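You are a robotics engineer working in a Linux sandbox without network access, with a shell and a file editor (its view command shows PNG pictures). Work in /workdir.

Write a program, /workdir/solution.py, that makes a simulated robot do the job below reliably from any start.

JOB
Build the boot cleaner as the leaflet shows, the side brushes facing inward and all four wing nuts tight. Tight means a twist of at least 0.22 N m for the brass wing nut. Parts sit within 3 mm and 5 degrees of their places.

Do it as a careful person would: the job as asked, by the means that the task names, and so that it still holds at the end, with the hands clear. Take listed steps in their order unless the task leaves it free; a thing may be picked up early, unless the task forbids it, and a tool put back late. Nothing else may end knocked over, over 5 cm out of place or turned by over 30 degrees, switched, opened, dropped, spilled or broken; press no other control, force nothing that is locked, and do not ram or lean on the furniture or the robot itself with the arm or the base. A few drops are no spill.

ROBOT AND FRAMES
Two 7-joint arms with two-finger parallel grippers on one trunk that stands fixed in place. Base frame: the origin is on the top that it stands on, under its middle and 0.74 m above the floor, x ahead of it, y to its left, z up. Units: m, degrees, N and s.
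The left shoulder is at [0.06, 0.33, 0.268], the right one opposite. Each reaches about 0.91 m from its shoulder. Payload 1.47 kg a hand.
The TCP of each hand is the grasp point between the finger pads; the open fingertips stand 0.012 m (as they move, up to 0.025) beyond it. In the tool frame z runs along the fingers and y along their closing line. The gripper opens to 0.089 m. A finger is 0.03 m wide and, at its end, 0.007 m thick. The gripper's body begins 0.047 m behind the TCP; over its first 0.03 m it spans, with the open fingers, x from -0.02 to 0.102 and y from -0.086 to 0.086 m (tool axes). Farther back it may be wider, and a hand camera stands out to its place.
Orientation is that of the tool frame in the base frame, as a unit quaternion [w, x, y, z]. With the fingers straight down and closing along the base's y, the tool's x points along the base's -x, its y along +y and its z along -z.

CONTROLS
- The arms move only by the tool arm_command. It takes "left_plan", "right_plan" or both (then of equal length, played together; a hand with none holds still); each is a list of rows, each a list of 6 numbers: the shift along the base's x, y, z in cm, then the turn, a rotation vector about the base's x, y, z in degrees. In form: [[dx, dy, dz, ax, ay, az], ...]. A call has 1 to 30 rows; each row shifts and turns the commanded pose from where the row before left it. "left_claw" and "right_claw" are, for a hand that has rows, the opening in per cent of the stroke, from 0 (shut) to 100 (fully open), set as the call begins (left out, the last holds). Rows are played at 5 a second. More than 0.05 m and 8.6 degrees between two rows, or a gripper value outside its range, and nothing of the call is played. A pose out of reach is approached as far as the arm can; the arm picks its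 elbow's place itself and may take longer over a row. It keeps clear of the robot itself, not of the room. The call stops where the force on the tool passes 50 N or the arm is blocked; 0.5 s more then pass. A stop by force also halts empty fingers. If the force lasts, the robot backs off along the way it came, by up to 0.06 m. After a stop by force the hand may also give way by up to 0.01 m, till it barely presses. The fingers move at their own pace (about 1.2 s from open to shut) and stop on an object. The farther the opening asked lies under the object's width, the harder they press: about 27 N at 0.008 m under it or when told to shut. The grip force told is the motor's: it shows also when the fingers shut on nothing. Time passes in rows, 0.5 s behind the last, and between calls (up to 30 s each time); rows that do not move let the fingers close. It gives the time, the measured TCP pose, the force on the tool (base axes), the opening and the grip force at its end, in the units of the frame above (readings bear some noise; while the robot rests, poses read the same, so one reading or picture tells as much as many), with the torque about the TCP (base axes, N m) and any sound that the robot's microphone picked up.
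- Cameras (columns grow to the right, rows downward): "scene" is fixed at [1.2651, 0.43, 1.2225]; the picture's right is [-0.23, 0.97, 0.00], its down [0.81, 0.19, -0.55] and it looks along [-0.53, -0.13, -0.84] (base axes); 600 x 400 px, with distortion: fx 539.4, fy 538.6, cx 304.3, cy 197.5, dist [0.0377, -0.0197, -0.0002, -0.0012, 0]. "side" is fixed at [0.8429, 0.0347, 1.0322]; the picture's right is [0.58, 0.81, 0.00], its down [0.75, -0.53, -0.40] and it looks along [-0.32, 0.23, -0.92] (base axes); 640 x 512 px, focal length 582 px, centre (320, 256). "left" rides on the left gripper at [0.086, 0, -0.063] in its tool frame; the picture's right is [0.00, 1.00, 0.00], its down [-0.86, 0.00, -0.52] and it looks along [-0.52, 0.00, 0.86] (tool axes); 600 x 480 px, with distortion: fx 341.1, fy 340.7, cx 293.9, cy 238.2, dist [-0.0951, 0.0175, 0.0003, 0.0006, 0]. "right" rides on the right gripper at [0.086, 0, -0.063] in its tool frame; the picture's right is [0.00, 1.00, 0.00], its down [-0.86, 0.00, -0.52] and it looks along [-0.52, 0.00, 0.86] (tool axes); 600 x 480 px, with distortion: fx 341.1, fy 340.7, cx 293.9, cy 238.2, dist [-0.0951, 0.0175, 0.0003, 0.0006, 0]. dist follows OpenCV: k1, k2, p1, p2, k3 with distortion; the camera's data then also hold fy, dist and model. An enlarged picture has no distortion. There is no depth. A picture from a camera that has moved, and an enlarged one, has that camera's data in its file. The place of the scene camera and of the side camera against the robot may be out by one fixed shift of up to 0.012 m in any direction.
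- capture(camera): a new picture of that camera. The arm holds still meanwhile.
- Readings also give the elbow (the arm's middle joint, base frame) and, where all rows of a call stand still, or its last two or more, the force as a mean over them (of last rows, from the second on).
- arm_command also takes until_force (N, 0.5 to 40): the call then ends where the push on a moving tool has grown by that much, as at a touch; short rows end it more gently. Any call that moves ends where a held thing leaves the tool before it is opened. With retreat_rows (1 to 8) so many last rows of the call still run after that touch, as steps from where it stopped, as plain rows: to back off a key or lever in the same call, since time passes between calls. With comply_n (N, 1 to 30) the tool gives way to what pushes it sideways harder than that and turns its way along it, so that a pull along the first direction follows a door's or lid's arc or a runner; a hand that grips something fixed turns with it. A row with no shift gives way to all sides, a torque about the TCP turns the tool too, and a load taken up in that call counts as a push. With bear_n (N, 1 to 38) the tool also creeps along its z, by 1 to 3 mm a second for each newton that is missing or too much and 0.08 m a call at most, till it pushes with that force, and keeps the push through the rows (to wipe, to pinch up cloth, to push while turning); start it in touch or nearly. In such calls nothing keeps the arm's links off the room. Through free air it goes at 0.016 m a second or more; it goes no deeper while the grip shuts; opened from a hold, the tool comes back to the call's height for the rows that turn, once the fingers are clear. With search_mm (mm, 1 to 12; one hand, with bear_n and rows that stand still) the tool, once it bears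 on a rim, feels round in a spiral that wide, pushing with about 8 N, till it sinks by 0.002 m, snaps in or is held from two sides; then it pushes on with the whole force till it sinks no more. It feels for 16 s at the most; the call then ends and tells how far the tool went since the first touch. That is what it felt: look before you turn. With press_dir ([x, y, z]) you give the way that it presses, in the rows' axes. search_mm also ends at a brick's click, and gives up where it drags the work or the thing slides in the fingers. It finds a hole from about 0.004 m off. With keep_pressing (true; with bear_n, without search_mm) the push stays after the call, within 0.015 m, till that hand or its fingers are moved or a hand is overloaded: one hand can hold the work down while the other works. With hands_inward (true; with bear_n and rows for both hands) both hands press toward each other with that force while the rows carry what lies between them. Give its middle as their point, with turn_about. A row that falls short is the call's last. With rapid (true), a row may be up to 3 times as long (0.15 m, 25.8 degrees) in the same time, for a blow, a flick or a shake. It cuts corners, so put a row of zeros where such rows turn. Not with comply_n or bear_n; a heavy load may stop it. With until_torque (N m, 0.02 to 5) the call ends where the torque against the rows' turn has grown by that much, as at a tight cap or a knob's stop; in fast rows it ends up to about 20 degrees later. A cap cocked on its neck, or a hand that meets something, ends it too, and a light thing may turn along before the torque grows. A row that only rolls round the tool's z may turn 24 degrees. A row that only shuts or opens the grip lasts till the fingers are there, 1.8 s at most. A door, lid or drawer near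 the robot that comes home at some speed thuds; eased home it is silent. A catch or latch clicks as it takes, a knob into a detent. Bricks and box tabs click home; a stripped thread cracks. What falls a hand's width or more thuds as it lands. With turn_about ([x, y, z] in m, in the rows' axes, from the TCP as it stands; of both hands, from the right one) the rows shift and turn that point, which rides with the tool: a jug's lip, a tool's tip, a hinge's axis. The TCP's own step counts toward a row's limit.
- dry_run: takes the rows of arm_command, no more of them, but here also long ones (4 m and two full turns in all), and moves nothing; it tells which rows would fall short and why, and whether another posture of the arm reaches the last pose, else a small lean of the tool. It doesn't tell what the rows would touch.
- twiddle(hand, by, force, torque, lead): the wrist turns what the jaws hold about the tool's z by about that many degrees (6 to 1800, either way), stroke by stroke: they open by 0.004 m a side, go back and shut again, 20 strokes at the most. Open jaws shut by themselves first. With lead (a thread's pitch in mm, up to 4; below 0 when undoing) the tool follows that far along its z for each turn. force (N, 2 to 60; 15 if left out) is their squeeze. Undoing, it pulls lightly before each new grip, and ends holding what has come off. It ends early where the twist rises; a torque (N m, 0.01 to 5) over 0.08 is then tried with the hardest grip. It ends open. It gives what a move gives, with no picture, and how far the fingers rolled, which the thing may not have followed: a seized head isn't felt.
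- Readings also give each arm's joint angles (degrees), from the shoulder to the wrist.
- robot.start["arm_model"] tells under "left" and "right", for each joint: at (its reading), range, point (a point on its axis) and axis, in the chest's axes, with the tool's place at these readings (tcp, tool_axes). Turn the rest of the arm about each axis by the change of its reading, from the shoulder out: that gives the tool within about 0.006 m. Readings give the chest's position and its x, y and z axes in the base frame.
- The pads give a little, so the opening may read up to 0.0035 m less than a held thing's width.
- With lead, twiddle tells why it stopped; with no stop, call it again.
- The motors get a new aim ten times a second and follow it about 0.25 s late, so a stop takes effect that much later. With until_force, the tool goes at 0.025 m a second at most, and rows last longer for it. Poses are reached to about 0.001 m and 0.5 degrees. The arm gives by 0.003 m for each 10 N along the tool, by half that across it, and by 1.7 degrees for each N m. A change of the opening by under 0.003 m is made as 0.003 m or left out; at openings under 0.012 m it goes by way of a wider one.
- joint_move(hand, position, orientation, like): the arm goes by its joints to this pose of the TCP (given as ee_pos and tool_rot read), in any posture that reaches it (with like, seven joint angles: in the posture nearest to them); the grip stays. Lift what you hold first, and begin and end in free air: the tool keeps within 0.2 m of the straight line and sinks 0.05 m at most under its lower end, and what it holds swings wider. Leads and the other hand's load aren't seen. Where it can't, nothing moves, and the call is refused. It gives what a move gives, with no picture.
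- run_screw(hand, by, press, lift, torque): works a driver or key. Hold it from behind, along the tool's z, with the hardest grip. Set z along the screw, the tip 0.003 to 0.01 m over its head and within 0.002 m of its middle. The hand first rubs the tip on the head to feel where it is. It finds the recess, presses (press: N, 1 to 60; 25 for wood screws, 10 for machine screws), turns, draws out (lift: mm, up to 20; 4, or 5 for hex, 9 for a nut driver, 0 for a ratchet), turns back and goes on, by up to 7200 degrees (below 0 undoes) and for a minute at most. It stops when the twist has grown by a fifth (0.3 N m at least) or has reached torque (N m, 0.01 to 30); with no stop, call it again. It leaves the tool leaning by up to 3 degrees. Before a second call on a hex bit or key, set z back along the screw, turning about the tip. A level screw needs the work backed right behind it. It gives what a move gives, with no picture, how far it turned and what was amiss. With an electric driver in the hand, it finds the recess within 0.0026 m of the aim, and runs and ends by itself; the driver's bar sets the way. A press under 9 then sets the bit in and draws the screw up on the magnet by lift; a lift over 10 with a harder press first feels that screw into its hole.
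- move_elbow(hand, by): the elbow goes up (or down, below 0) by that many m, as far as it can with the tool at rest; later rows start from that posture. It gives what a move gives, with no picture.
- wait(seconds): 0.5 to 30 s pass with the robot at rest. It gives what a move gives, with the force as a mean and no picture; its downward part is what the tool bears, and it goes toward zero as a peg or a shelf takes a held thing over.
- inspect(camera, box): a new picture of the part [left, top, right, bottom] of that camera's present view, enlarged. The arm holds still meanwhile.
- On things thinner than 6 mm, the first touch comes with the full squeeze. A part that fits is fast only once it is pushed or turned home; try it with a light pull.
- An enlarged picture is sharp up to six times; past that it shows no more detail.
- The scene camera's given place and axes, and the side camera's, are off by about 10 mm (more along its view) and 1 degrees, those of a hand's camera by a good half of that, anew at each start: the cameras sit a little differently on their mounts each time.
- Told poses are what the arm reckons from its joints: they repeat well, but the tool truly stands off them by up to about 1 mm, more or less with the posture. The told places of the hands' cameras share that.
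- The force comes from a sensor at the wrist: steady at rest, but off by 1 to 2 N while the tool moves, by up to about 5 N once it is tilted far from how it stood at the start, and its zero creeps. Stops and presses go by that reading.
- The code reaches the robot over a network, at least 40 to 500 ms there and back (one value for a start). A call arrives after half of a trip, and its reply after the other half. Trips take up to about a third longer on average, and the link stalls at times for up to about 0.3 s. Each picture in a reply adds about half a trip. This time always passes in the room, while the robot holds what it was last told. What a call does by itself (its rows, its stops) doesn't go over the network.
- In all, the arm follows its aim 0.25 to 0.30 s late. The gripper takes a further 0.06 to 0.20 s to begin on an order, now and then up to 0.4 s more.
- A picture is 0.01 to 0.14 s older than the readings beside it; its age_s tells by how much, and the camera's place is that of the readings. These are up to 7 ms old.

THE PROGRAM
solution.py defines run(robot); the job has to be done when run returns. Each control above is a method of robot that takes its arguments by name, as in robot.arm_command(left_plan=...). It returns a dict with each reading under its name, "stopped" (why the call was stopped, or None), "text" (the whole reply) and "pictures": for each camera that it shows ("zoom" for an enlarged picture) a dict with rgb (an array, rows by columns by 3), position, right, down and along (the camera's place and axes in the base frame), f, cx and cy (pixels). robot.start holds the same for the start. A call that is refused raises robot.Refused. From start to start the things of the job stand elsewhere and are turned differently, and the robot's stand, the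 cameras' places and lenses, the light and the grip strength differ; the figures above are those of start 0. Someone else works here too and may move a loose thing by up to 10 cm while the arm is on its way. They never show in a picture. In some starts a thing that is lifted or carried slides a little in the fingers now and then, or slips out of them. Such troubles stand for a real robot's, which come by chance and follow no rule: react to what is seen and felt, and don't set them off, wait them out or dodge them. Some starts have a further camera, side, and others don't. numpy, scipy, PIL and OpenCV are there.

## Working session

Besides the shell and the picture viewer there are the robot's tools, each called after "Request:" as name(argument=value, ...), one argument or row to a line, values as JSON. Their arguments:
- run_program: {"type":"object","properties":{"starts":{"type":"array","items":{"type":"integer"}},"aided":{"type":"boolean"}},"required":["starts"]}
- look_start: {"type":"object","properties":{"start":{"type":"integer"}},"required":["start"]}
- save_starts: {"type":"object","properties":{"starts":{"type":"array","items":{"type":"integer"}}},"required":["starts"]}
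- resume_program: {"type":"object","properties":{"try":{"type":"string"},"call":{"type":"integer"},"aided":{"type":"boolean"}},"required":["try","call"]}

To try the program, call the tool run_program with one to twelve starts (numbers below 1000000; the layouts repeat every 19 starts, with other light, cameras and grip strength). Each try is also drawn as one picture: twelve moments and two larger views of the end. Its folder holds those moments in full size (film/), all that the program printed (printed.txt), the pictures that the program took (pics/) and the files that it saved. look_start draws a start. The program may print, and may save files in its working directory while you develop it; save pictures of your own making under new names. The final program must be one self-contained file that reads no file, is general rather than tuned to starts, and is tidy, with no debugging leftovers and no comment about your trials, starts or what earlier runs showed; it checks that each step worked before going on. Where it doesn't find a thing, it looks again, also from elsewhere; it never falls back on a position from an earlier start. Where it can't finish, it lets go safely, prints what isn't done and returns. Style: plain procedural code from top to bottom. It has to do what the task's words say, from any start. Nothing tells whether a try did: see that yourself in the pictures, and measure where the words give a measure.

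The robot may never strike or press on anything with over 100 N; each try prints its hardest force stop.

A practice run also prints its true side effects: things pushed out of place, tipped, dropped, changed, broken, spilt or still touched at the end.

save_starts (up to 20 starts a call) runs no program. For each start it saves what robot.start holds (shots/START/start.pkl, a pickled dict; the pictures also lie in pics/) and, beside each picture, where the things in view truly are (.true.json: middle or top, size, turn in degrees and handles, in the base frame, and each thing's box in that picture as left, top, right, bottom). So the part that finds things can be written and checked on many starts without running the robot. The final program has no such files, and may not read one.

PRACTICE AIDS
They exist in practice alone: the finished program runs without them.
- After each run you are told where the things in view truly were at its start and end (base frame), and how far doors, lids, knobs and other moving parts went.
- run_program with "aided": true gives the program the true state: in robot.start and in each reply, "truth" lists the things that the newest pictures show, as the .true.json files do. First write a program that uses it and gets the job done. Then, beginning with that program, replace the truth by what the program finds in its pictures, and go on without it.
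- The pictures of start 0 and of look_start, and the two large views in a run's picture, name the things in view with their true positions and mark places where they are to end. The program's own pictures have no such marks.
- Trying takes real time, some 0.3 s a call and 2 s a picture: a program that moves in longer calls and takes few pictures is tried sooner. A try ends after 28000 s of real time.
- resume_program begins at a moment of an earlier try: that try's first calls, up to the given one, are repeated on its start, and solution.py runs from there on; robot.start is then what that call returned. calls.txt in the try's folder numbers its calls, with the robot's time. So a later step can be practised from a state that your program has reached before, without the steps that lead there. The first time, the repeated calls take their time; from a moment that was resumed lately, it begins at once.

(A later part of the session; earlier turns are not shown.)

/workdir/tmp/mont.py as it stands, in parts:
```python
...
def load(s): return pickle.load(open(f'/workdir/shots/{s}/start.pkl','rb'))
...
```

View /workdir/tmp/m_side_0.png

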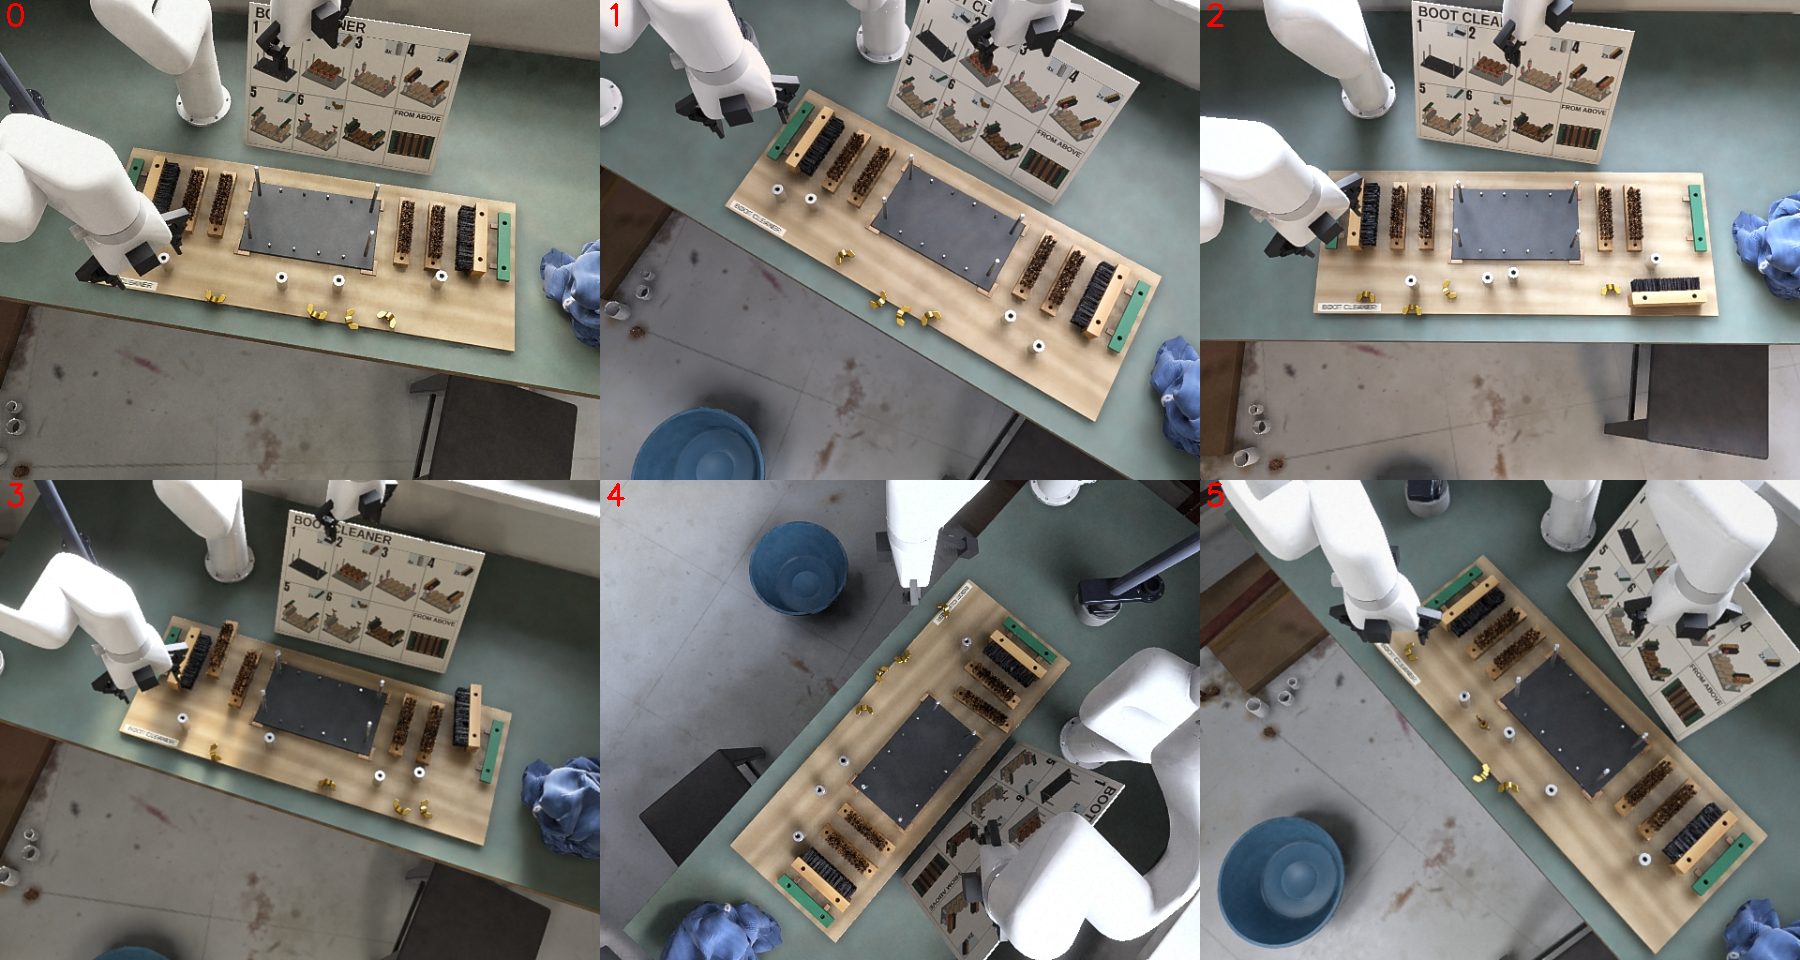

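View /workdir/tmp/m_scene_0.png

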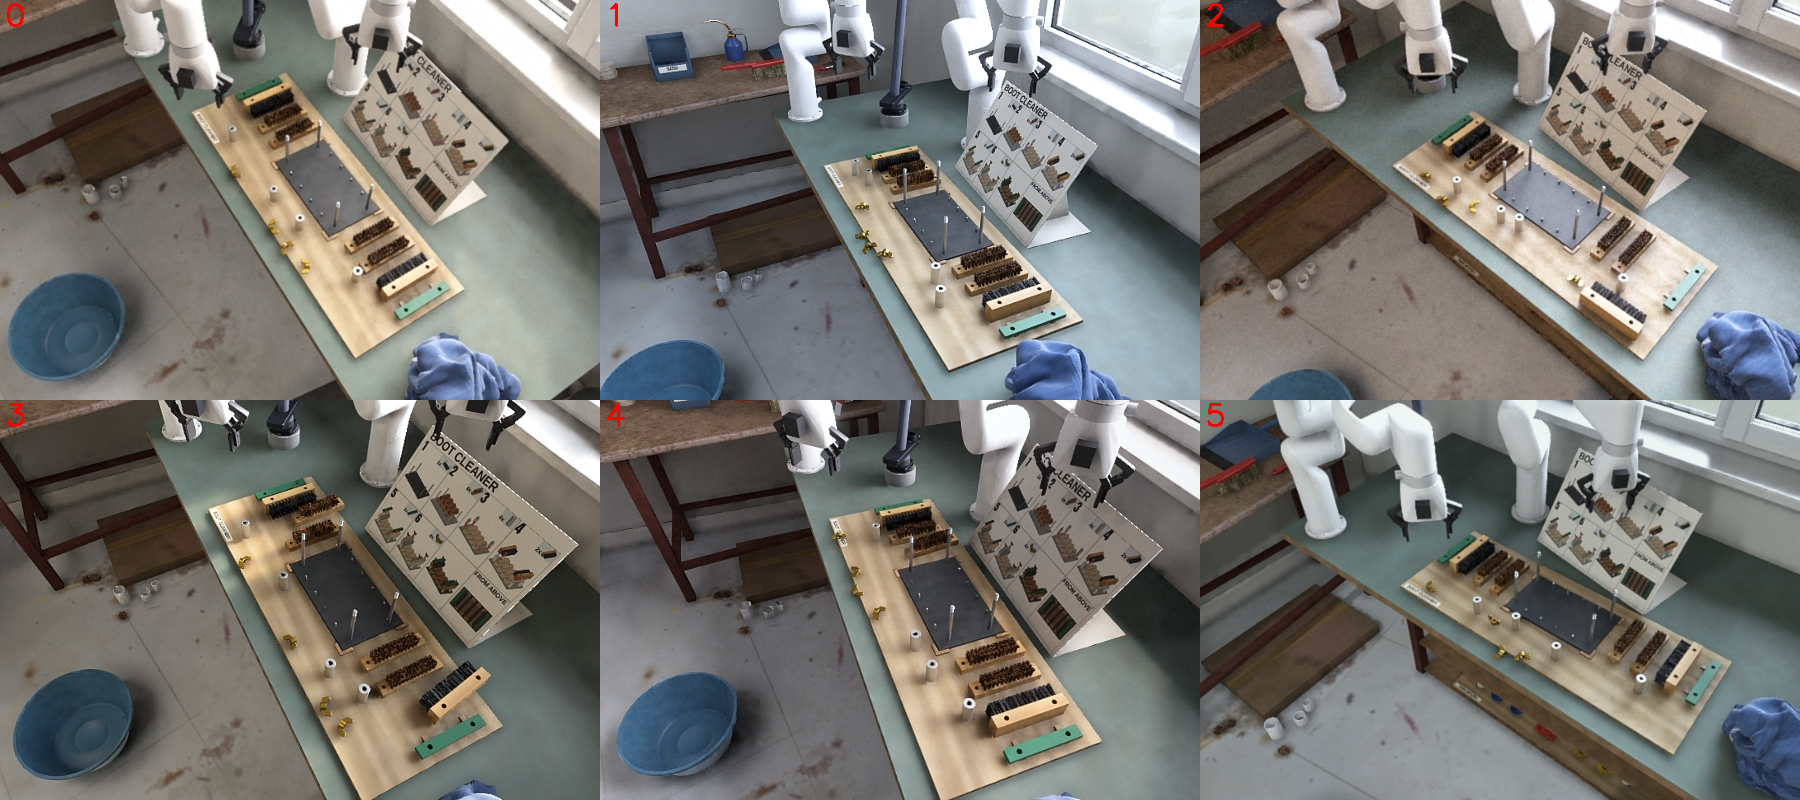

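View /workdir/tmp/m_side_6.png

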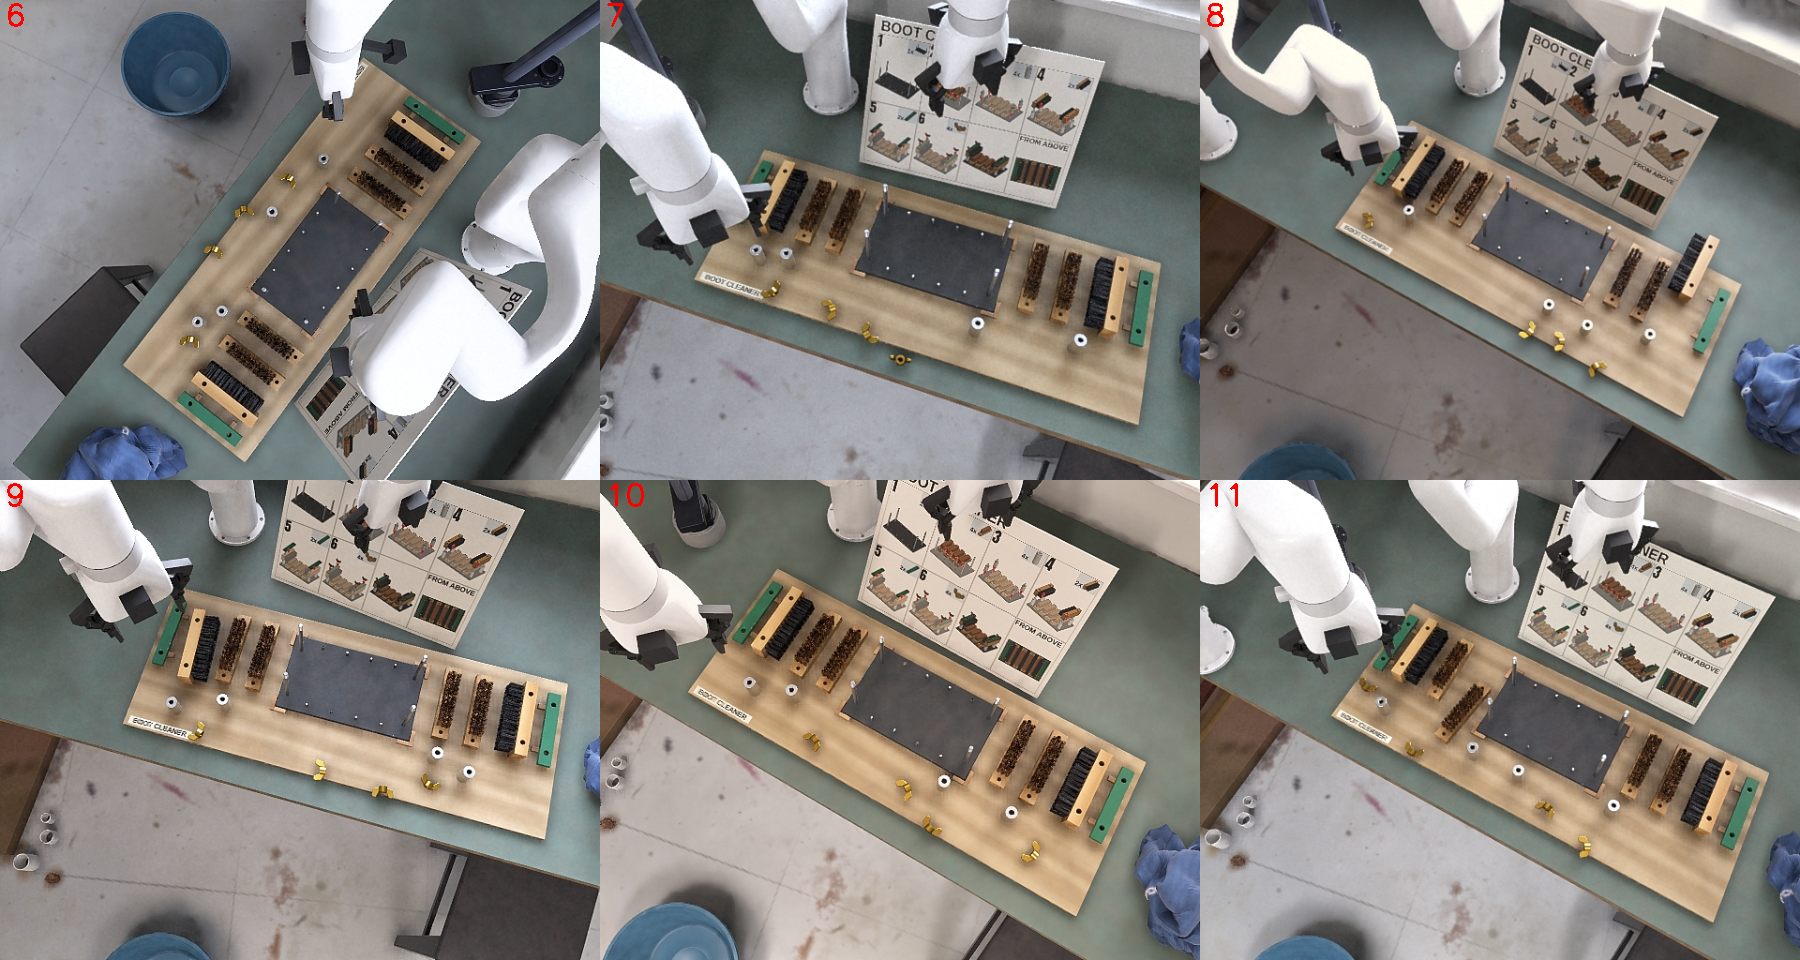

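View /workdir/tmp/m_side_12.png

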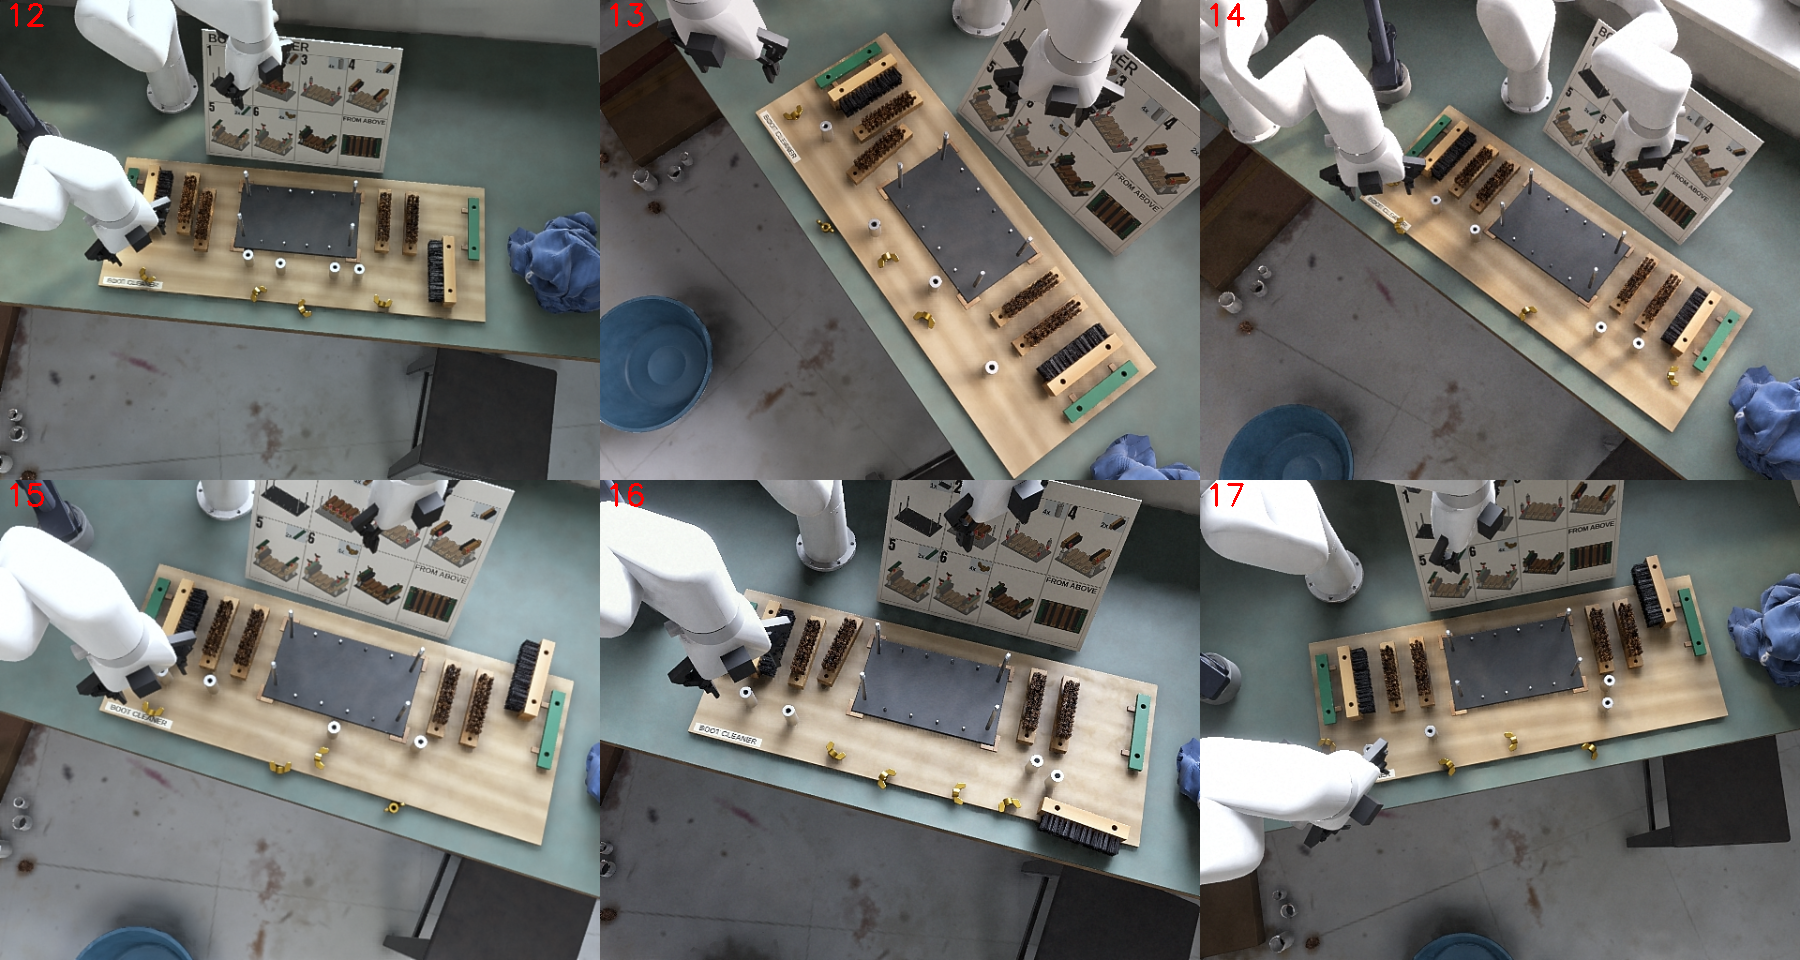

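```bash
cd /workdir; cat > tmp/lay.py <<'E'
import pickle,json,numpy as np,glob,sys
for s in range(19):
    T={}
    for f in glob.glob(f'/workdir/shots/{s}/pics/*.true.json'):
        for t in json.load(open(f))['things']:
            T[(t['name'],tuple(t['centre']))]=t
    print('start',s,len(T))
    for nm in sorted(set(k[0] for k in T)):
        print('   ',nm,' '.join(f"({t['centre'][0]:.3f},{t['centre'][1]:.3f},{t['centre'][2]:.3f}|{t['yaw']:.0f}|{t['tilt']})" for k,t in sorted(T.items()) if k[0]==nm))
E
python3 tmp/lay.py
```

```text
start 0 16
    brass wing nut (0.479,0.101,0.017|-141|90) (0.618,0.243,0.017|-153|90) (0.667,0.290,0.017|155|90) (0.706,0.348,0.017|13|90)
    side brush (0.220,0.128,0.029|45|0) (0.678,0.586,0.029|-135|0)
    sole brush (0.271,0.179,0.030|45|0) (0.315,0.223,0.030|45|0) (0.583,0.491,0.030|45|0) (0.627,0.535,0.030|45|0)
    spacer sleeve (0.368,0.060,0.034|0|0) (0.532,0.223,0.034|-149|0) (0.600,0.308,0.034|87|0) (0.707,0.472,0.034|39|0)
    top rail (0.172,0.080,0.021|45|0) (0.726,0.634,0.021|45|0)
start 1 16
    brass wing nut (0.541,0.127,0.017|104|90) (0.644,0.173,0.008|-65|90) (0.683,0.211,0.009|142|90) (0.702,0.262,0.017|98|90)
    side brush (0.291,0.128,0.029|45|0) (0.749,0.586,0.029|-135|0)
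    sole brush (0.342,0.179,0.030|45|0) (0.385,0.223,0.030|45|0) (0.654,0.491,0.030|45|0) (0.698,0.535,0.030|45|0)
    spacer sleeve (0.385,0.031,0.034|44|0) (0.421,0.091,0.034|37|0) (0.742,0.403,0.034|91|0) (0.808,0.436,0.034|23|0)
    top rail (0.243,0.080,0.021|45|0) (0.797,0.634,0.021|45|0)
start 2 16
    brass wing nut (0.425,0.013,0.017|40|90) (0.512,0.063,0.017|43|90) (0.535,0.144,0.017|165|90) (0.770,0.385,0.017|51|90)
    side brush (0.291,0.128,0.029|45|0) (0.853,0.458,0.029|137|0)
    sole brush (0.342,0.179,0.030|45|0) (0.385,0.223,0.030|45|0) (0.654,0.491,0.030|45|0) (0.698,0.535,0.030|45|0)
    spacer sleeve (0.476,0.101,0.034|-11|0) (0.580,0.215,0.034|40|0) (0.609,0.260,0.034|-88|0) (0.792,0.486,0.034|-124|0)
    top rail (0.243,0.080,0.021|45|0) (0.797,0.634,0.021|45|0)
start 3 16
    brass wing nut (0.521,0.085,0.017|173|90) (0.699,0.273,0.017|47|90) (0.817,0.389,0.017|-157|90) (0.843,0.435,0.017|165|90)
    side brush (0.291,0.128,0.029|45|0) (0.706,0.624,0.029|-125|0)
    sole brush (0.292,0.207,0.030|48|0) (0.385,0.223,0.030|45|0) (0.654,0.491,0.030|45|0) (0.698,0.535,0.030|45|0)
    spacer sleeve (0.431,0.053,0.034|88|0) (0.559,0.204,0.034|142|0) (0.742,0.375,0.034|103|0) (0.774,0.453,0.034|-153|0)
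    top rail (0.243,0.080,0.021|45|0) (0.797,0.634,0.021|45|0)
start 4 16
    brass wing nut (0.368,-0.011,0.017|121|90) (0.473,0.101,0.017|29|90) (0.528,0.135,0.010|-123|78) (0.573,0.219,0.017|178|90)
    side brush (0.220,0.128,0.029|45|0) (0.678,0.586,0.029|-135|0)
    sole brush (0.271,0.179,0.030|45|0) (0.297,0.238,0.030|-129|0) (0.583,0.491,0.030|45|0) (0.627,0.535,0.030|45|0)
    spacer sleeve (0.328,0.083,0.034|133|0) (0.624,0.335,0.034|87|0) (0.679,0.396,0.034|45|0) (0.730,0.491,0.034|-78|0)
    top rail (0.172,0.080,0.021|45|0) (0.726,0.634,0.021|45|0)
start 5 16
    brass wing nut (0.394,-0.002,0.017|-161|90) (0.544,0.163,0.020|45|0) (0.646,0.167,0.008|-38|90) (0.672,0.219,0.017|91|90)
    side brush (0.291,0.128,0.029|45|0) (0.749,0.586,0.029|-135|0)
    sole brush (0.342,0.179,0.030|45|0) (0.385,0.223,0.030|45|0) (0.654,0.491,0.030|45|0) (0.698,0.535,0.030|45|0)
    spacer sleeve (0.500,0.122,0.034|179|0) (0.570,0.216,0.034|129|0) (0.679,0.301,0.034|88|0) (0.798,0.477,0.034|102|0)
    top rail (0.243,0.080,0.021|45|0) (0.797,0.634,0.021|45|0)
start 6 16
    brass wing nut (0.467,0.132,0.017|133|90) (0.570,0.187,0.017|-179|90) (0.643,0.262,0.017|149|90) (0.714,0.441,0.017|161|90)
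    side brush (0.185,0.093,0.029|45|0) (0.643,0.551,0.029|-135|0)
    sole brush (0.235,0.144,0.030|45|0) (0.279,0.187,0.030|45|0) (0.548,0.456,0.030|45|0) (0.592,0.500,0.030|45|0)
    spacer sleeve (0.390,0.107,0.034|-46|0) (0.510,0.203,0.034|-59|0) (0.636,0.388,0.034|-62|0) (0.686,0.403,0.034|45|0)
    top rail (0.136,0.045,0.021|45|0) (0.691,0.599,0.021|45|0)
start 7 16
    brass wing nut (0.461,0.037,0.017|-71|90) (0.544,0.119,0.017|-5|90) (0.619,0.164,0.017|-175|90) (0.684,0.194,0.011|-127|0)
    side brush (0.291,0.128,0.029|45|0) (0.749,0.586,0.029|-135|0)
    sole brush (0.342,0.179,0.030|45|0) (0.385,0.223,0.030|45|0) (0.654,0.491,0.030|45|0) (0.698,0.535,0.030|45|0)
    spacer sleeve (0.392,0.040,0.034|-66|0) (0.423,0.088,0.034|-176|0) (0.699,0.338,0.034|-106|0) (0.804,0.482,0.034|-17|0)
    top rail (0.243,0.080,0.021|45|0) (0.797,0.634,0.021|45|0)
start 8 16
    brass wing nut (0.377,-0.012,0.017|2|90) (0.714,0.258,0.017|-58|90) (0.753,0.313,0.017|-17|90) (0.826,0.370,0.017|105|90)
    side brush (0.291,0.128,0.029|45|0) (0.675,0.637,0.029|-136|0)
    sole brush (0.342,0.179,0.030|45|0) (0.385,0.223,0.030|45|0) (0.654,0.491,0.030|45|0) (0.698,0.535,0.030|45|0)
    spacer sleeve (0.397,0.080,0.034|27|0) (0.682,0.310,0.034|109|0) (0.744,0.372,0.034|-29|0) (0.796,0.488,0.034|-49|0)
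    top rail (0.243,0.080,0.021|45|0) (0.797,0.634,0.021|45|0)
start 9 16
    brass wing nut (0.463,0.035,0.017|-62|90) (0.648,0.206,0.017|-37|90) (0.742,0.289,0.017|54|90) (0.772,0.376,0.017|-156|90)
    side brush (0.310,0.120,0.029|51|0) (0.749,0.586,0.029|-135|0)
    sole brush (0.342,0.179,0.030|45|0) (0.385,0.223,0.030|45|0) (0.654,0.491,0.030|45|0) (0.698,0.535,0.030|45|0)
    spacer sleeve (0.400,0.019,0.034|-23|0) (0.443,0.107,0.034|-66|0) (0.733,0.408,0.034|-69|0) (0.792,0.438,0.034|45|0)
    top rail (0.243,0.080,0.021|45|0) (0.797,0.634,0.021|45|0)
start 10 16
    brass wing nut (0.535,0.129,0.017|24|90) (0.670,0.274,0.017|12|90) (0.749,0.302,0.017|-152|90) (0.841,0.464,0.017|-58|90)
    side brush (0.291,0.128,0.029|45|0) (0.749,0.586,0.029|-135|0)
    sole brush (0.342,0.179,0.030|45|0) (0.385,0.223,0.030|45|0) (0.654,0.491,0.030|45|0) (0.698,0.535,0.030|45|0)
    spacer sleeve (0.404,0.041,0.034|-149|0) (0.440,0.115,0.034|97|0) (0.681,0.343,0.034|162|0) (0.766,0.442,0.034|125|0)
    top rail (0.243,0.080,0.021|45|0) (0.797,0.634,0.021|45|0)
start 11 16
    brass wing nut (0.258,-0.002,0.017|-140|90) (0.427,0.061,0.017|-135|90) (0.616,0.280,0.017|35|90) (0.705,0.328,0.017|-17|90)
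    side brush (0.220,0.128,0.029|45|0) (0.678,0.586,0.029|-135|0)
    sole brush (0.271,0.179,0.030|45|0) (0.375,0.180,0.030|37|0) (0.583,0.491,0.030|45|0) (0.627,0.535,0.030|45|0)
    spacer sleeve (0.324,0.024,0.034|5|0) (0.470,0.175,0.034|-123|0) (0.539,0.247,0.034|-60|0) (0.653,0.397,0.034|50|0)
    top rail (0.172,0.080,0.021|45|0) (0.726,0.634,0.021|45|0)
start 12 16
    brass wing nut (0.424,0.005,0.017|-171|90) (0.609,0.169,0.017|94|90) (0.697,0.225,0.009|169|90) (0.794,0.363,0.017|-147|90)
    side brush (0.291,0.128,0.029|45|0) (0.825,0.504,0.029|-133|0)
    sole brush (0.342,0.179,0.030|45|0) (0.397,0.184,0.030|-134|0) (0.654,0.491,0.030|45|0) (0.698,0.535,0.030|45|0)
    spacer sleeve (0.540,0.199,0.034|-65|0) (0.599,0.241,0.034|22|0) (0.680,0.325,0.034|-46|0) (0.716,0.362,0.034|-167|0)
    top rail (0.243,0.080,0.021|45|0) (0.797,0.634,0.021|45|0)
start 13 16
    brass wing nut (0.365,-0.007,0.017|-45|90) (0.584,0.101,0.011|-114|0) (0.628,0.229,0.017|120|90) (0.724,0.315,0.017|69|90)
    side brush (0.291,0.128,0.029|45|0) (0.749,0.586,0.029|-135|0)
    sole brush (0.342,0.179,0.030|45|0) (0.423,0.177,0.030|-127|0) (0.654,0.491,0.030|45|0) (0.698,0.535,0.030|45|0)
    spacer sleeve (0.401,0.070,0.034|78|0) (0.577,0.197,0.034|100|0) (0.663,0.322,0.034|107|0) (0.792,0.438,0.034|45|0)
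    top rail (0.243,0.080,0.021|45|0) (0.797,0.634,0.021|45|0)
start 14 16
    brass wing nut (0.270,-0.004,0.017|-49|90) (0.386,0.000,0.017|177|90) (0.618,0.255,0.017|115|90) (0.786,0.530,0.017|168|90)
    side brush (0.220,0.128,0.029|45|0) (0.678,0.586,0.029|-135|0)
    sole brush (0.271,0.179,0.030|45|0) (0.315,0.223,0.030|45|0) (0.583,0.491,0.030|45|0) (0.627,0.535,0.030|45|0)
    spacer sleeve (0.353,0.087,0.034|152|0) (0.433,0.165,0.034|66|0) (0.679,0.396,0.034|45|0) (0.721,0.465,0.034|-143|0)
    top rail (0.172,0.080,0.021|45|0) (0.726,0.634,0.021|45|0)
start 15 16
    brass wing nut (0.421,0.001,0.017|-138|90) (0.626,0.162,0.010|-121|79) (0.646,0.235,0.017|135|90) (0.786,0.309,0.011|-99|0)
    side brush (0.291,0.128,0.029|45|0) (0.696,0.648,0.029|-137|0)
    sole brush (0.342,0.179,0.030|45|0) (0.385,0.223,0.030|45|0) (0.654,0.491,0.030|45|0) (0.698,0.535,0.030|45|0)
    spacer sleeve (0.376,0.051,0.034|28|0) (0.434,0.120,0.034|-83|0) (0.615,0.277,0.034|45|0) (0.709,0.400,0.034|-90|0)
    top rail (0.243,0.080,0.021|45|0) (0.797,0.634,0.021|45|0)
start 16 16
    brass wing nut (0.476,0.129,0.017|-165|90) (0.565,0.185,0.017|111|90) (0.655,0.283,0.017|138|90) (0.717,0.349,0.017|73|90)
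    side brush (0.220,0.128,0.029|45|0) (0.814,0.430,0.029|-50|0)
    sole brush (0.271,0.179,0.030|45|0) (0.300,0.236,0.030|-143|0) (0.583,0.491,0.030|45|0) (0.627,0.535,0.030|45|0)
    spacer sleeve (0.308,0.040,0.034|-152|0) (0.379,0.091,0.034|160|0) (0.681,0.424,0.034|130|0) (0.721,0.438,0.034|45|0)
    top rail (0.172,0.080,0.021|45|0) (0.726,0.634,0.021|45|0)
start 17 16
    brass wing nut (0.280,0.025,0.017|10|90) (0.509,0.128,0.017|-13|90) (0.587,0.242,0.017|-37|90) (0.732,0.318,0.008|-7|90)
    side brush (0.255,0.163,0.029|45|0) (0.659,0.672,0.029|-133|0)
    sole brush (0.306,0.214,0.030|45|0) (0.350,0.258,0.030|45|0) (0.619,0.527,0.030|45|0) (0.663,0.571,0.030|45|0)
    spacer sleeve (0.368,0.065,0.034|55|0) (0.445,0.163,0.034|45|0) (0.684,0.449,0.034|-65|0) (0.705,0.408,0.034|-114|0)
    top rail (0.207,0.115,0.021|45|0) (0.762,0.670,0.021|45|0)
start 18 16
    brass wing nut (0.441,0.046,0.010|-124|80) (0.463,0.114,0.017|89|90) (0.554,0.173,0.017|-7|90) (0.790,0.463,0.017|179|90)
    side brush (0.220,0.128,0.029|45|0) (0.623,0.639,0.029|-127|0)
    sole brush (0.271,0.179,0.030|45|0) (0.315,0.223,0.030|45|0) (0.583,0.491,0.030|45|0) (0.627,0.535,0.030|45|0)
    spacer sleeve (0.320,0.042,0.034|-137|0) (0.392,0.136,0.034|99|0) (0.645,0.383,0.034|35|0) (0.684,0.418,0.034|-112|0)
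    top rail (0.172,0.080,0.021|45|0) (0.726,0.634,0.021|45|0)
```

```bash
cd /workdir; cat > solution.py <<'E'
import numpy as np
def run(robot):
    r=robot.arm_command(left_plan=[[0,3,3,0,0,0]]*5, right_plan=[[0,-3,2,0,0,0]]*5)
    print(r['text'])
    print(r.keys(), r['pictures'].keys())
    r=robot.inspect(camera='side',box=[210,0,450,190]); print(r['text'])
    print({k:v for k,v in r['pictures']['zoom'].items() if k!='rgb'}, r['pictures']['zoom']['rgb'].shape)
    robot.inspect(camera='side',box=[220,20,340,110])
    robot.inspect(camera='side',box=[320,30,440,120])
    robot.inspect(camera='side',box=[220,85,340,175])
    robot.inspect(camera='side',box=[320,95,440,185])
    robot.inspect(camera='side',box=[250,175,430,300])
    robot.inspect(camera='side',box=[410,180,560,340])
    r=robot.capture(camera='left'); print(r['text'])
    print(robot.wait(seconds=1)['text'])
    print(robot.dry_run(right_plan=[[30,50,-20,0,0,0]])['text'])
E
```

```text
(no output)
```

Request:
run_program(
  starts=[2],
  aided=true,
)

```text
start 2: the program ran to its end; ended at 6 s after 11 calls; force stops 0; side effects: none; picture: runs/002_start2/film.png
truly, at the start (base frame, m): sole brush middle [0.385, 0.223, 0.03], turned 45.0 degrees; sole brush middle [0.342, 0.179, 0.03], turned 45.0 degrees; sole brush middle [0.654, 0.491, 0.03], turned 45.0 degrees; sole brush middle [0.698, 0.535, 0.03], turned 45.0 degrees; side brush middle [0.291, 0.128, 0.029], turned 45.0 degrees; top rail middle [0.243, 0.08, 0.021], turned 45.0 degrees; side brush middle [0.853, 0.458, 0.029], turned 137.0 degrees; top rail middle [0.797, 0.634, 0.021], turned 45.0 degrees; spacer sleeve middle [0.476, 0.101, 0.034], turned -11.0 degrees; spacer sleeve middle [0.609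, 0.26, 0.034], turned -88.0 degrees; spacer sleeve middle [0.58, 0.215, 0.034], turned 40.0 degrees; spacer sleeve middle [0.792, 0.486, 0.034], turned -124.0 degrees; brass wing nut middle [0.425, 0.013, 0.017], turned 40.0 degrees; brass wing nut middle [0.512, 0.063, 0.017], turned 43.0 degrees; brass wing nut middle [0.535, 0.144, 0.017], turned 165.0 degrees; brass wing nut middle [0.77, 0.385, 0.017], turned 51.0 degrees
truly, at the end (base frame, m): sole brush middle [0.385, 0.223, 0.03], turned 45.0 degrees; sole brush middle [0.342, 0.179, 0.03], turned 45.0 degrees; sole brush middle [0.654, 0.491, 0.03], turned 45.0 degrees; sole brush middle [0.698, 0.535, 0.03], turned 45.0 degrees; side brush middle [0.291, 0.128, 0.029], turned 45.0 degrees; top rail middle [0.243, 0.08, 0.021], turned 45.0 degrees; side brush middle [0.853, 0.458, 0.029], turned 137.0 degrees; top rail middle [0.797, 0.634, 0.021], turned 45.0 degrees; spacer sleeve middle [0.476, 0.101, 0.034], turned -11.0 degrees; spacer sleeve middle [0.609, 0.26, 0.034], turned -88.0 degrees; spacer sleeve middle [0.58, 0.215, 0.034], turned 40.0 degrees; spacer sleeve middle [0.792, 0.486, 0.034], turned -124.0 degrees; brass wing nut middle [0.425, 0.013, 0.017], turned 40.0 degrees; brass wing nut middle [0.512, 0.063, 0.017], turned 43.0 degrees; brass wing nut middle [0.535, 0.144, 0.017], turned 165.0 degrees; brass wing nut middle [0.77, 0.385, 0.017], turned 51.0 degrees
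7, 0.6681, 0.4847]
left_tool_rot: [0.001, -0.001, 1.0, 0.0]
left_ft_force: [0.0, 0.0, -0.1]
left_moment: [0.01, -0.01, 0.0]
left_opening: 0.0887
left_gripper_force: 0.1
left_joint angles: [-63.5, 8.5, 20.9, 63.8, -3.1, 108.1, 136.3]
left_elbow: [0.118, 0.404, 0.551]
right_ee_pos: [0.386, -0.0873, 0.3955]
right_tool_rot: [0.002, -0.002, 1.0, 0.0]
right_ft_force: [0.1, -0.2, -0.3]
right_moment: [0.04, 0.02, 0.0]
right_opening: 0.0887
right_gripper_force: 0.1
right_joint angles: [37.7, -12.7, -0.8, 102.8, -0.3, 89.7, -143.3]
right_elbow: [0.0499, -0.3391, 0.565]
left joints allow a turn about the tool's z of: [310.0, -40.0]
right joints allow a turn about the tool's z of: [320.0, -30.0]
chest position: [0.0, -0.0, 0.2679]
chest axes: [[1.0, 0.0, 0.0], [0.0, 1.0, 0.0], [0.0, 0.0, 1.0]]
dict_keys(['stopped', 'text', 'time_s', 'left_ee_pos', 'left_tool_rot', 'left_ft_force', 'left_moment', 'left_opening', 'left_gripper_force', 'left_joint angles', 'left_elbow', 'right_ee_pos', 'right_tool_rot', 'right_ft_force', 'right_moment', 'right_opening', 'right_gripper_force', 'right_joint angles', 'right_elbow', "left joints allow a turn about the tool's z of", "right joints allow a turn about the tool's z of", 'chest position', 'chest axes', 'truth', 'pictures']) dict_keys([])
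2.67 times; it has an f, cx and cy of its own
{'position': array([0.7436, 0.0943, 1.0567]), 'right': array([0.6964, 0.7176, 0.    ]), 'down': array([ 0.6904, -0.6699, -0.2731]), 'along': array([-0.196 ,  0.1902, -0.962 ]), 'f': 1436.1, 'cx': 293.3, 'cy': 682.7, 'age_s': 0.04} (512, 640, 3)
taken
time_s: 5.6
left_ee_pos: [0.3878, 0.6679, 0.4848]
left_tool_rot: [0.001, 0.0, 1.0, 0.001]
left_ft_force: [-0.2, -0.2, 0.0]
left_mean force: [-0.11, -0.16, 0.0]
left_moment: [0.03, -0.02, 0.0]
left_opening: 0.0887
left_gripper_force: 0.0
left_joint angles: [-63.4, 8.5, 20.9, 63.8, -3.2, 108.1, 136.3]
left_elbow: [0.118, 0.404, 0.551]
right_ee_pos: [0.3859, -0.0868, 0.3953]
right_tool_rot: [0.002, -0.002, 1.0, 0.0]
right_ft_force: [0.1, 0.0, -0.1]
right_mean force: [0.1, -0.11, -0.14]
right_moment: [0.0, 0.03, 0.0]
right_opening: 0.0887
right_gripper_force: 0.1
right_joint angles: [37.7, -12.6, -0.8, 102.7, -0.3, 89.7, -143.3]
right_elbow: [0.05, -0.3379, 0.5649]
chest position: [0.0, -0.0, 0.2679]
chest axes: [[1.0, 0.0, 0.0], [0.0, 1.0, 0.0], [0.0, 0.0, 1.0]]
right hand would fall short: row 1 (row 1: the arm is stretched; short by 0.335 m and 0.0 degrees; no clear posture reaches the last pose from here)
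```

```bash
cd /workdir; ls -R runs/002_start2 | head -50; cat runs/002_start2/calls.txt
```

```text
runs/002_start2:
calls.txt
film
film.png
pics
printed.txt
solution.py

runs/002_start2/film:
00_0s.png
01_0s.png
02_0s.png
03_6s.png
04_6s.png
05_6s.png
06_6s.png
07_6s.png
08_6s.png
09_6s.png
10_6s.png
11_6s.png

runs/002_start2/pics:
000_left.json
000_left.png
000_right.json
000_right.png
000_scene.json
000_scene.png
000_side.json
000_side.png
002_zoom.json
002_zoom.png
003_zoom.json
003_zoom.png
004_zoom.json
004_zoom.png
005_zoom.json
005_zoom.png
006_zoom.json
006_zoom.png
007_zoom.json
007_zoom.png
008_zoom.json
008_zoom.png
009_left.json
009_left.png
1 1.8 s arm_command
2 2.0 s inspect
3 2.3 s inspect
4 2.5 s inspect
5 2.8 s inspect
6 3.0 s inspect
7 3.3 s inspect
8 3.6 s inspect
9 3.9 s capture
10 5.6 s wait
11 5.8 s dry_run
```

```bash
cd /workdir; cat > tmp/cat.py <<'E'
import sys,cv2,numpy as np
out=sys.argv[1]; n=int(sys.argv[2]); fs=sys.argv[3:]
ims=[]
for f in fs:
    im=cv2.imread(f); im=cv2.resize(im,(600,480)) if im.shape[:2]!=(480,600) else im
    cv2.putText(im,f.split('/')[-1][:-4],(5,16),0,0.55,(0,0,255),2); ims.append(im)
while len(ims)%n: ims.append(np.zeros_like(ims[0]))
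cv2.imwrite(out,np.vstack([np.hstack(ims[i:i+n]) for i in range(0,len(ims),n)]))
E
python3 tmp/cat.py tmp/a.png 3 runs/002_start2/pics/00[3-8]_zoom.png
```

```text
(no output)
```

View /workdir/tmp/a.png

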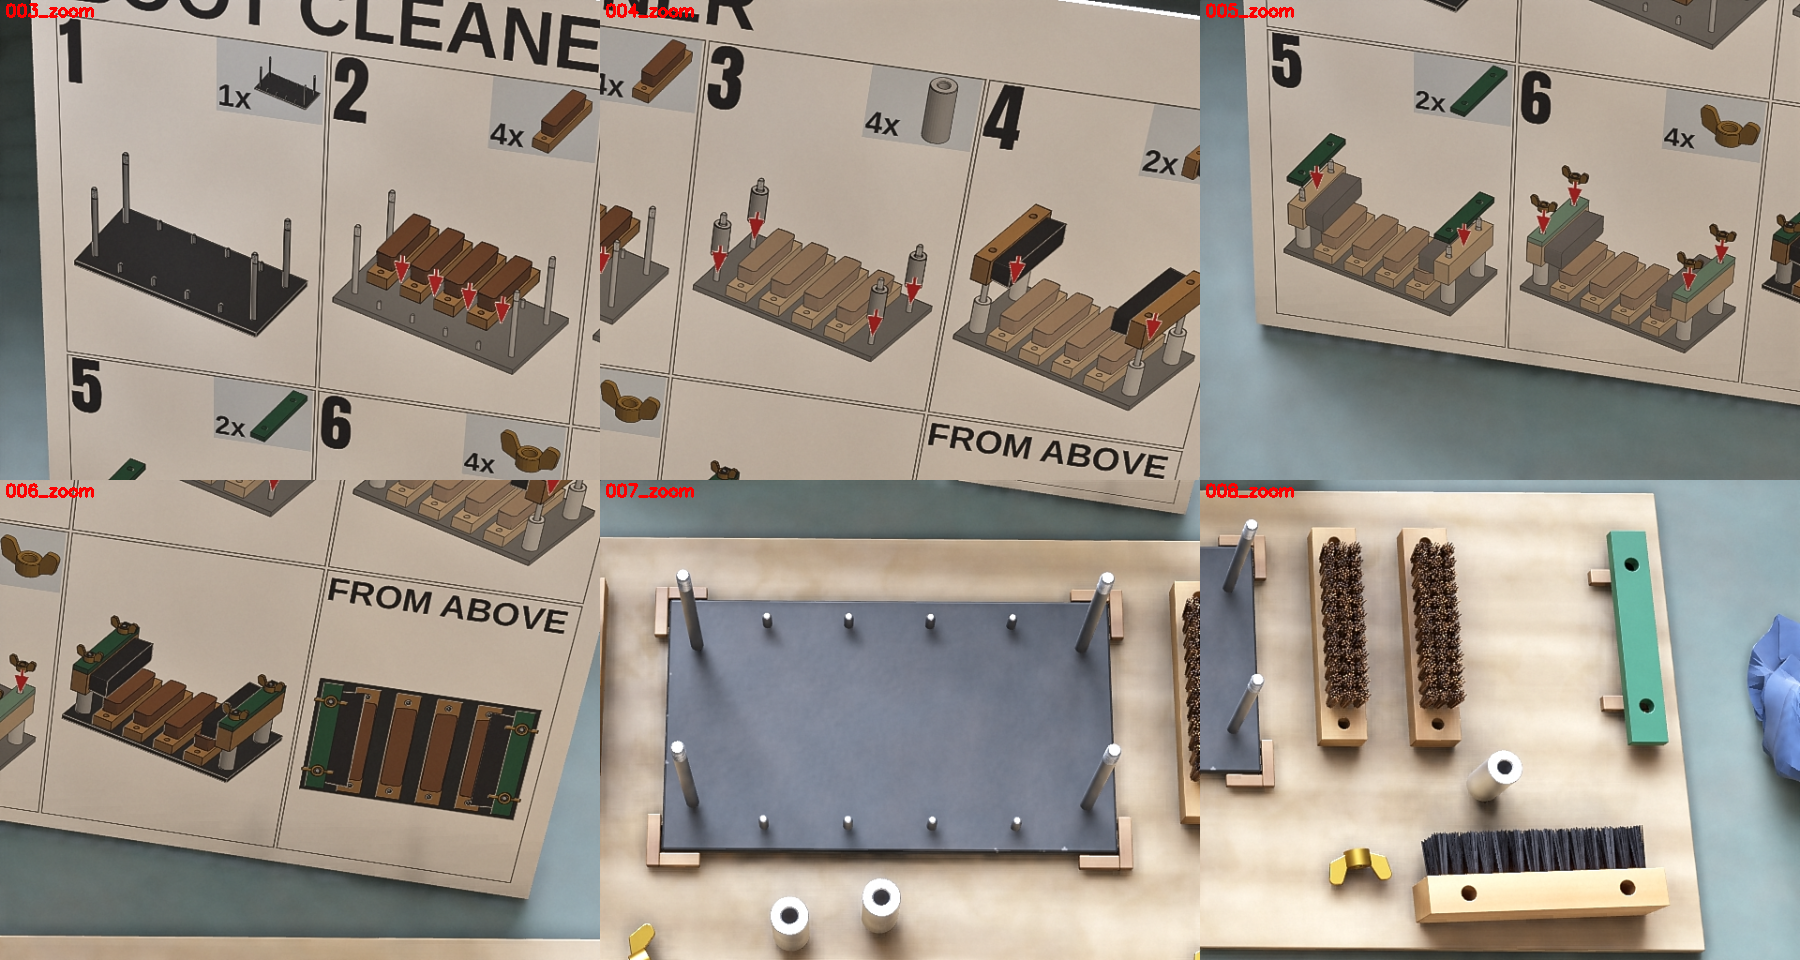

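```bash
cd /workdir; mkdir -p dev; cat > dev/base.py <<'E'
import numpy as np, cv2, pickle, time
from scipy.spatial.transform import Rotation as Rot
from scipy.optimize import least_squares
S={}
def rotv(v): return Rot.from_rotvec(v).as_matrix()
def quat_mat(q): return Rot.from_quat([q[1],q[2],q[3],q[0]]).as_matrix()
def down(yaw,tilt=0.0):
    """tool pointing down, camera side toward yaw (deg); tilt>0 lifts the camera side"""
    a=np.radians(yaw); x=np.array([np.cos(a),np.sin(a),0]); z=np.array([0,0,-1.]); y=np.cross(z,x)
    return np.column_stack([x,y,z])@rotv([0,np.radians(tilt),0])
def note(r):
    if 'left_ee_pos' in r: S['r']=r
    return r
def pose(h='left'): return np.array(S['r'][h+'_ee_pos']),quat_mat(S['r'][h+'_tool_rot'])
def go(p,R,h='left',claw=None,step=0.04,turn=8.0,**kw):
    p0,R0=pose(h); d=np.array(p)-p0; w=np.degrees(Rot.from_matrix(R@R0.T).as_rotvec())
    n=max(1,int(np.ceil(max(np.linalg.norm(d)/step,np.linalg.norm(w)/turn))))
    row=[float(v) for v in np.r_[d*100/n,w/n]]
    while n>0:
        k=min(n,30); a={h+'_plan':[row]*k}
        if claw is not None: a[h+'_claw']=claw
        r=note(S['robot'].arm_command(**a,**kw)); n-=k
        if r['stopped']: print('stopped',r['stopped']); break
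    return r
E
cat dev/base.py > solution.py; cat >> solution.py <<'E'
def run(robot):
    S['robot']=robot; note(robot.start)
    def show(t):
        r=S['r']; p,R=pose(); print(t,r['time_s'],p,r['left_tool_rot'],r['left_joint angles'],r['left_ft_force'])
    go([0.40,-0.15,0.33],down(180),h='right')
    go([0.48,0.36,0.33],down(180)); 
    go([0.48,0.36,0.33],down(70)); show('a')
    go([0.48,0.36,0.33],down(-45)); show('a')
    C=np.array([0.52,0.357,0.02])
    log=[]
    for yaw,tilt,h,dist in [(-45,0,0.28,0),(-45,31,0.25,0),(-45,15,0.2,0),(0,10,0.25,0),(45,10,0.25,0),(90,0,0.25,0),(-90,10,0.25,0),(-135,0,0.25,0)]:
        R=down(yaw,tilt); ax=R@np.array([-0.52,0,0.86]); off=R@np.array([0.086,0,-0.063])
        cam=C-ax*((h+off[2]-C[2])/-ax[2]); p=cam-off
        if p[0]>0.7: print('far',p)
        go(p,R); show('v'); print(p)
        go(p,R); show('v2')
        r=robot.capture(camera='left'); print(r.keys())
        r=robot.inspect(camera='left',box=[100,80,500,400])
    # close-ups
    def look(P,yaw,tilt,dist,boxes):
        R=down(yaw,tilt); ax=R@np.array([-0.52,0,0.86]); off=R@np.array([0.086,0,-0.063])
        p=np.array(P)-ax*dist-off
        p0,R0=pose(); go([p0[0],p0[1],0.25],R0); go([p[0],p[1],0.25],R); go(p,R); show('look')
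        robot.capture(camera='left')
        for b in boxes: robot.inspect(camera='left',box=[294-b,238-b*0.8,294+b,238+b*0.8])
    look([0.425,0.013,0.017],-45,31,0.19,[60])
    look([0.425,0.013,0.017],-50,-15,0.25,[50])
    look([0.425,0.013,0.017],40,-15,0.25,[50])
    look([0.52+0.092+0.035,0.357+0.092-0.035,0.11],-45,-20,0.25,[50,120])
E
```

```text
(no output)
```

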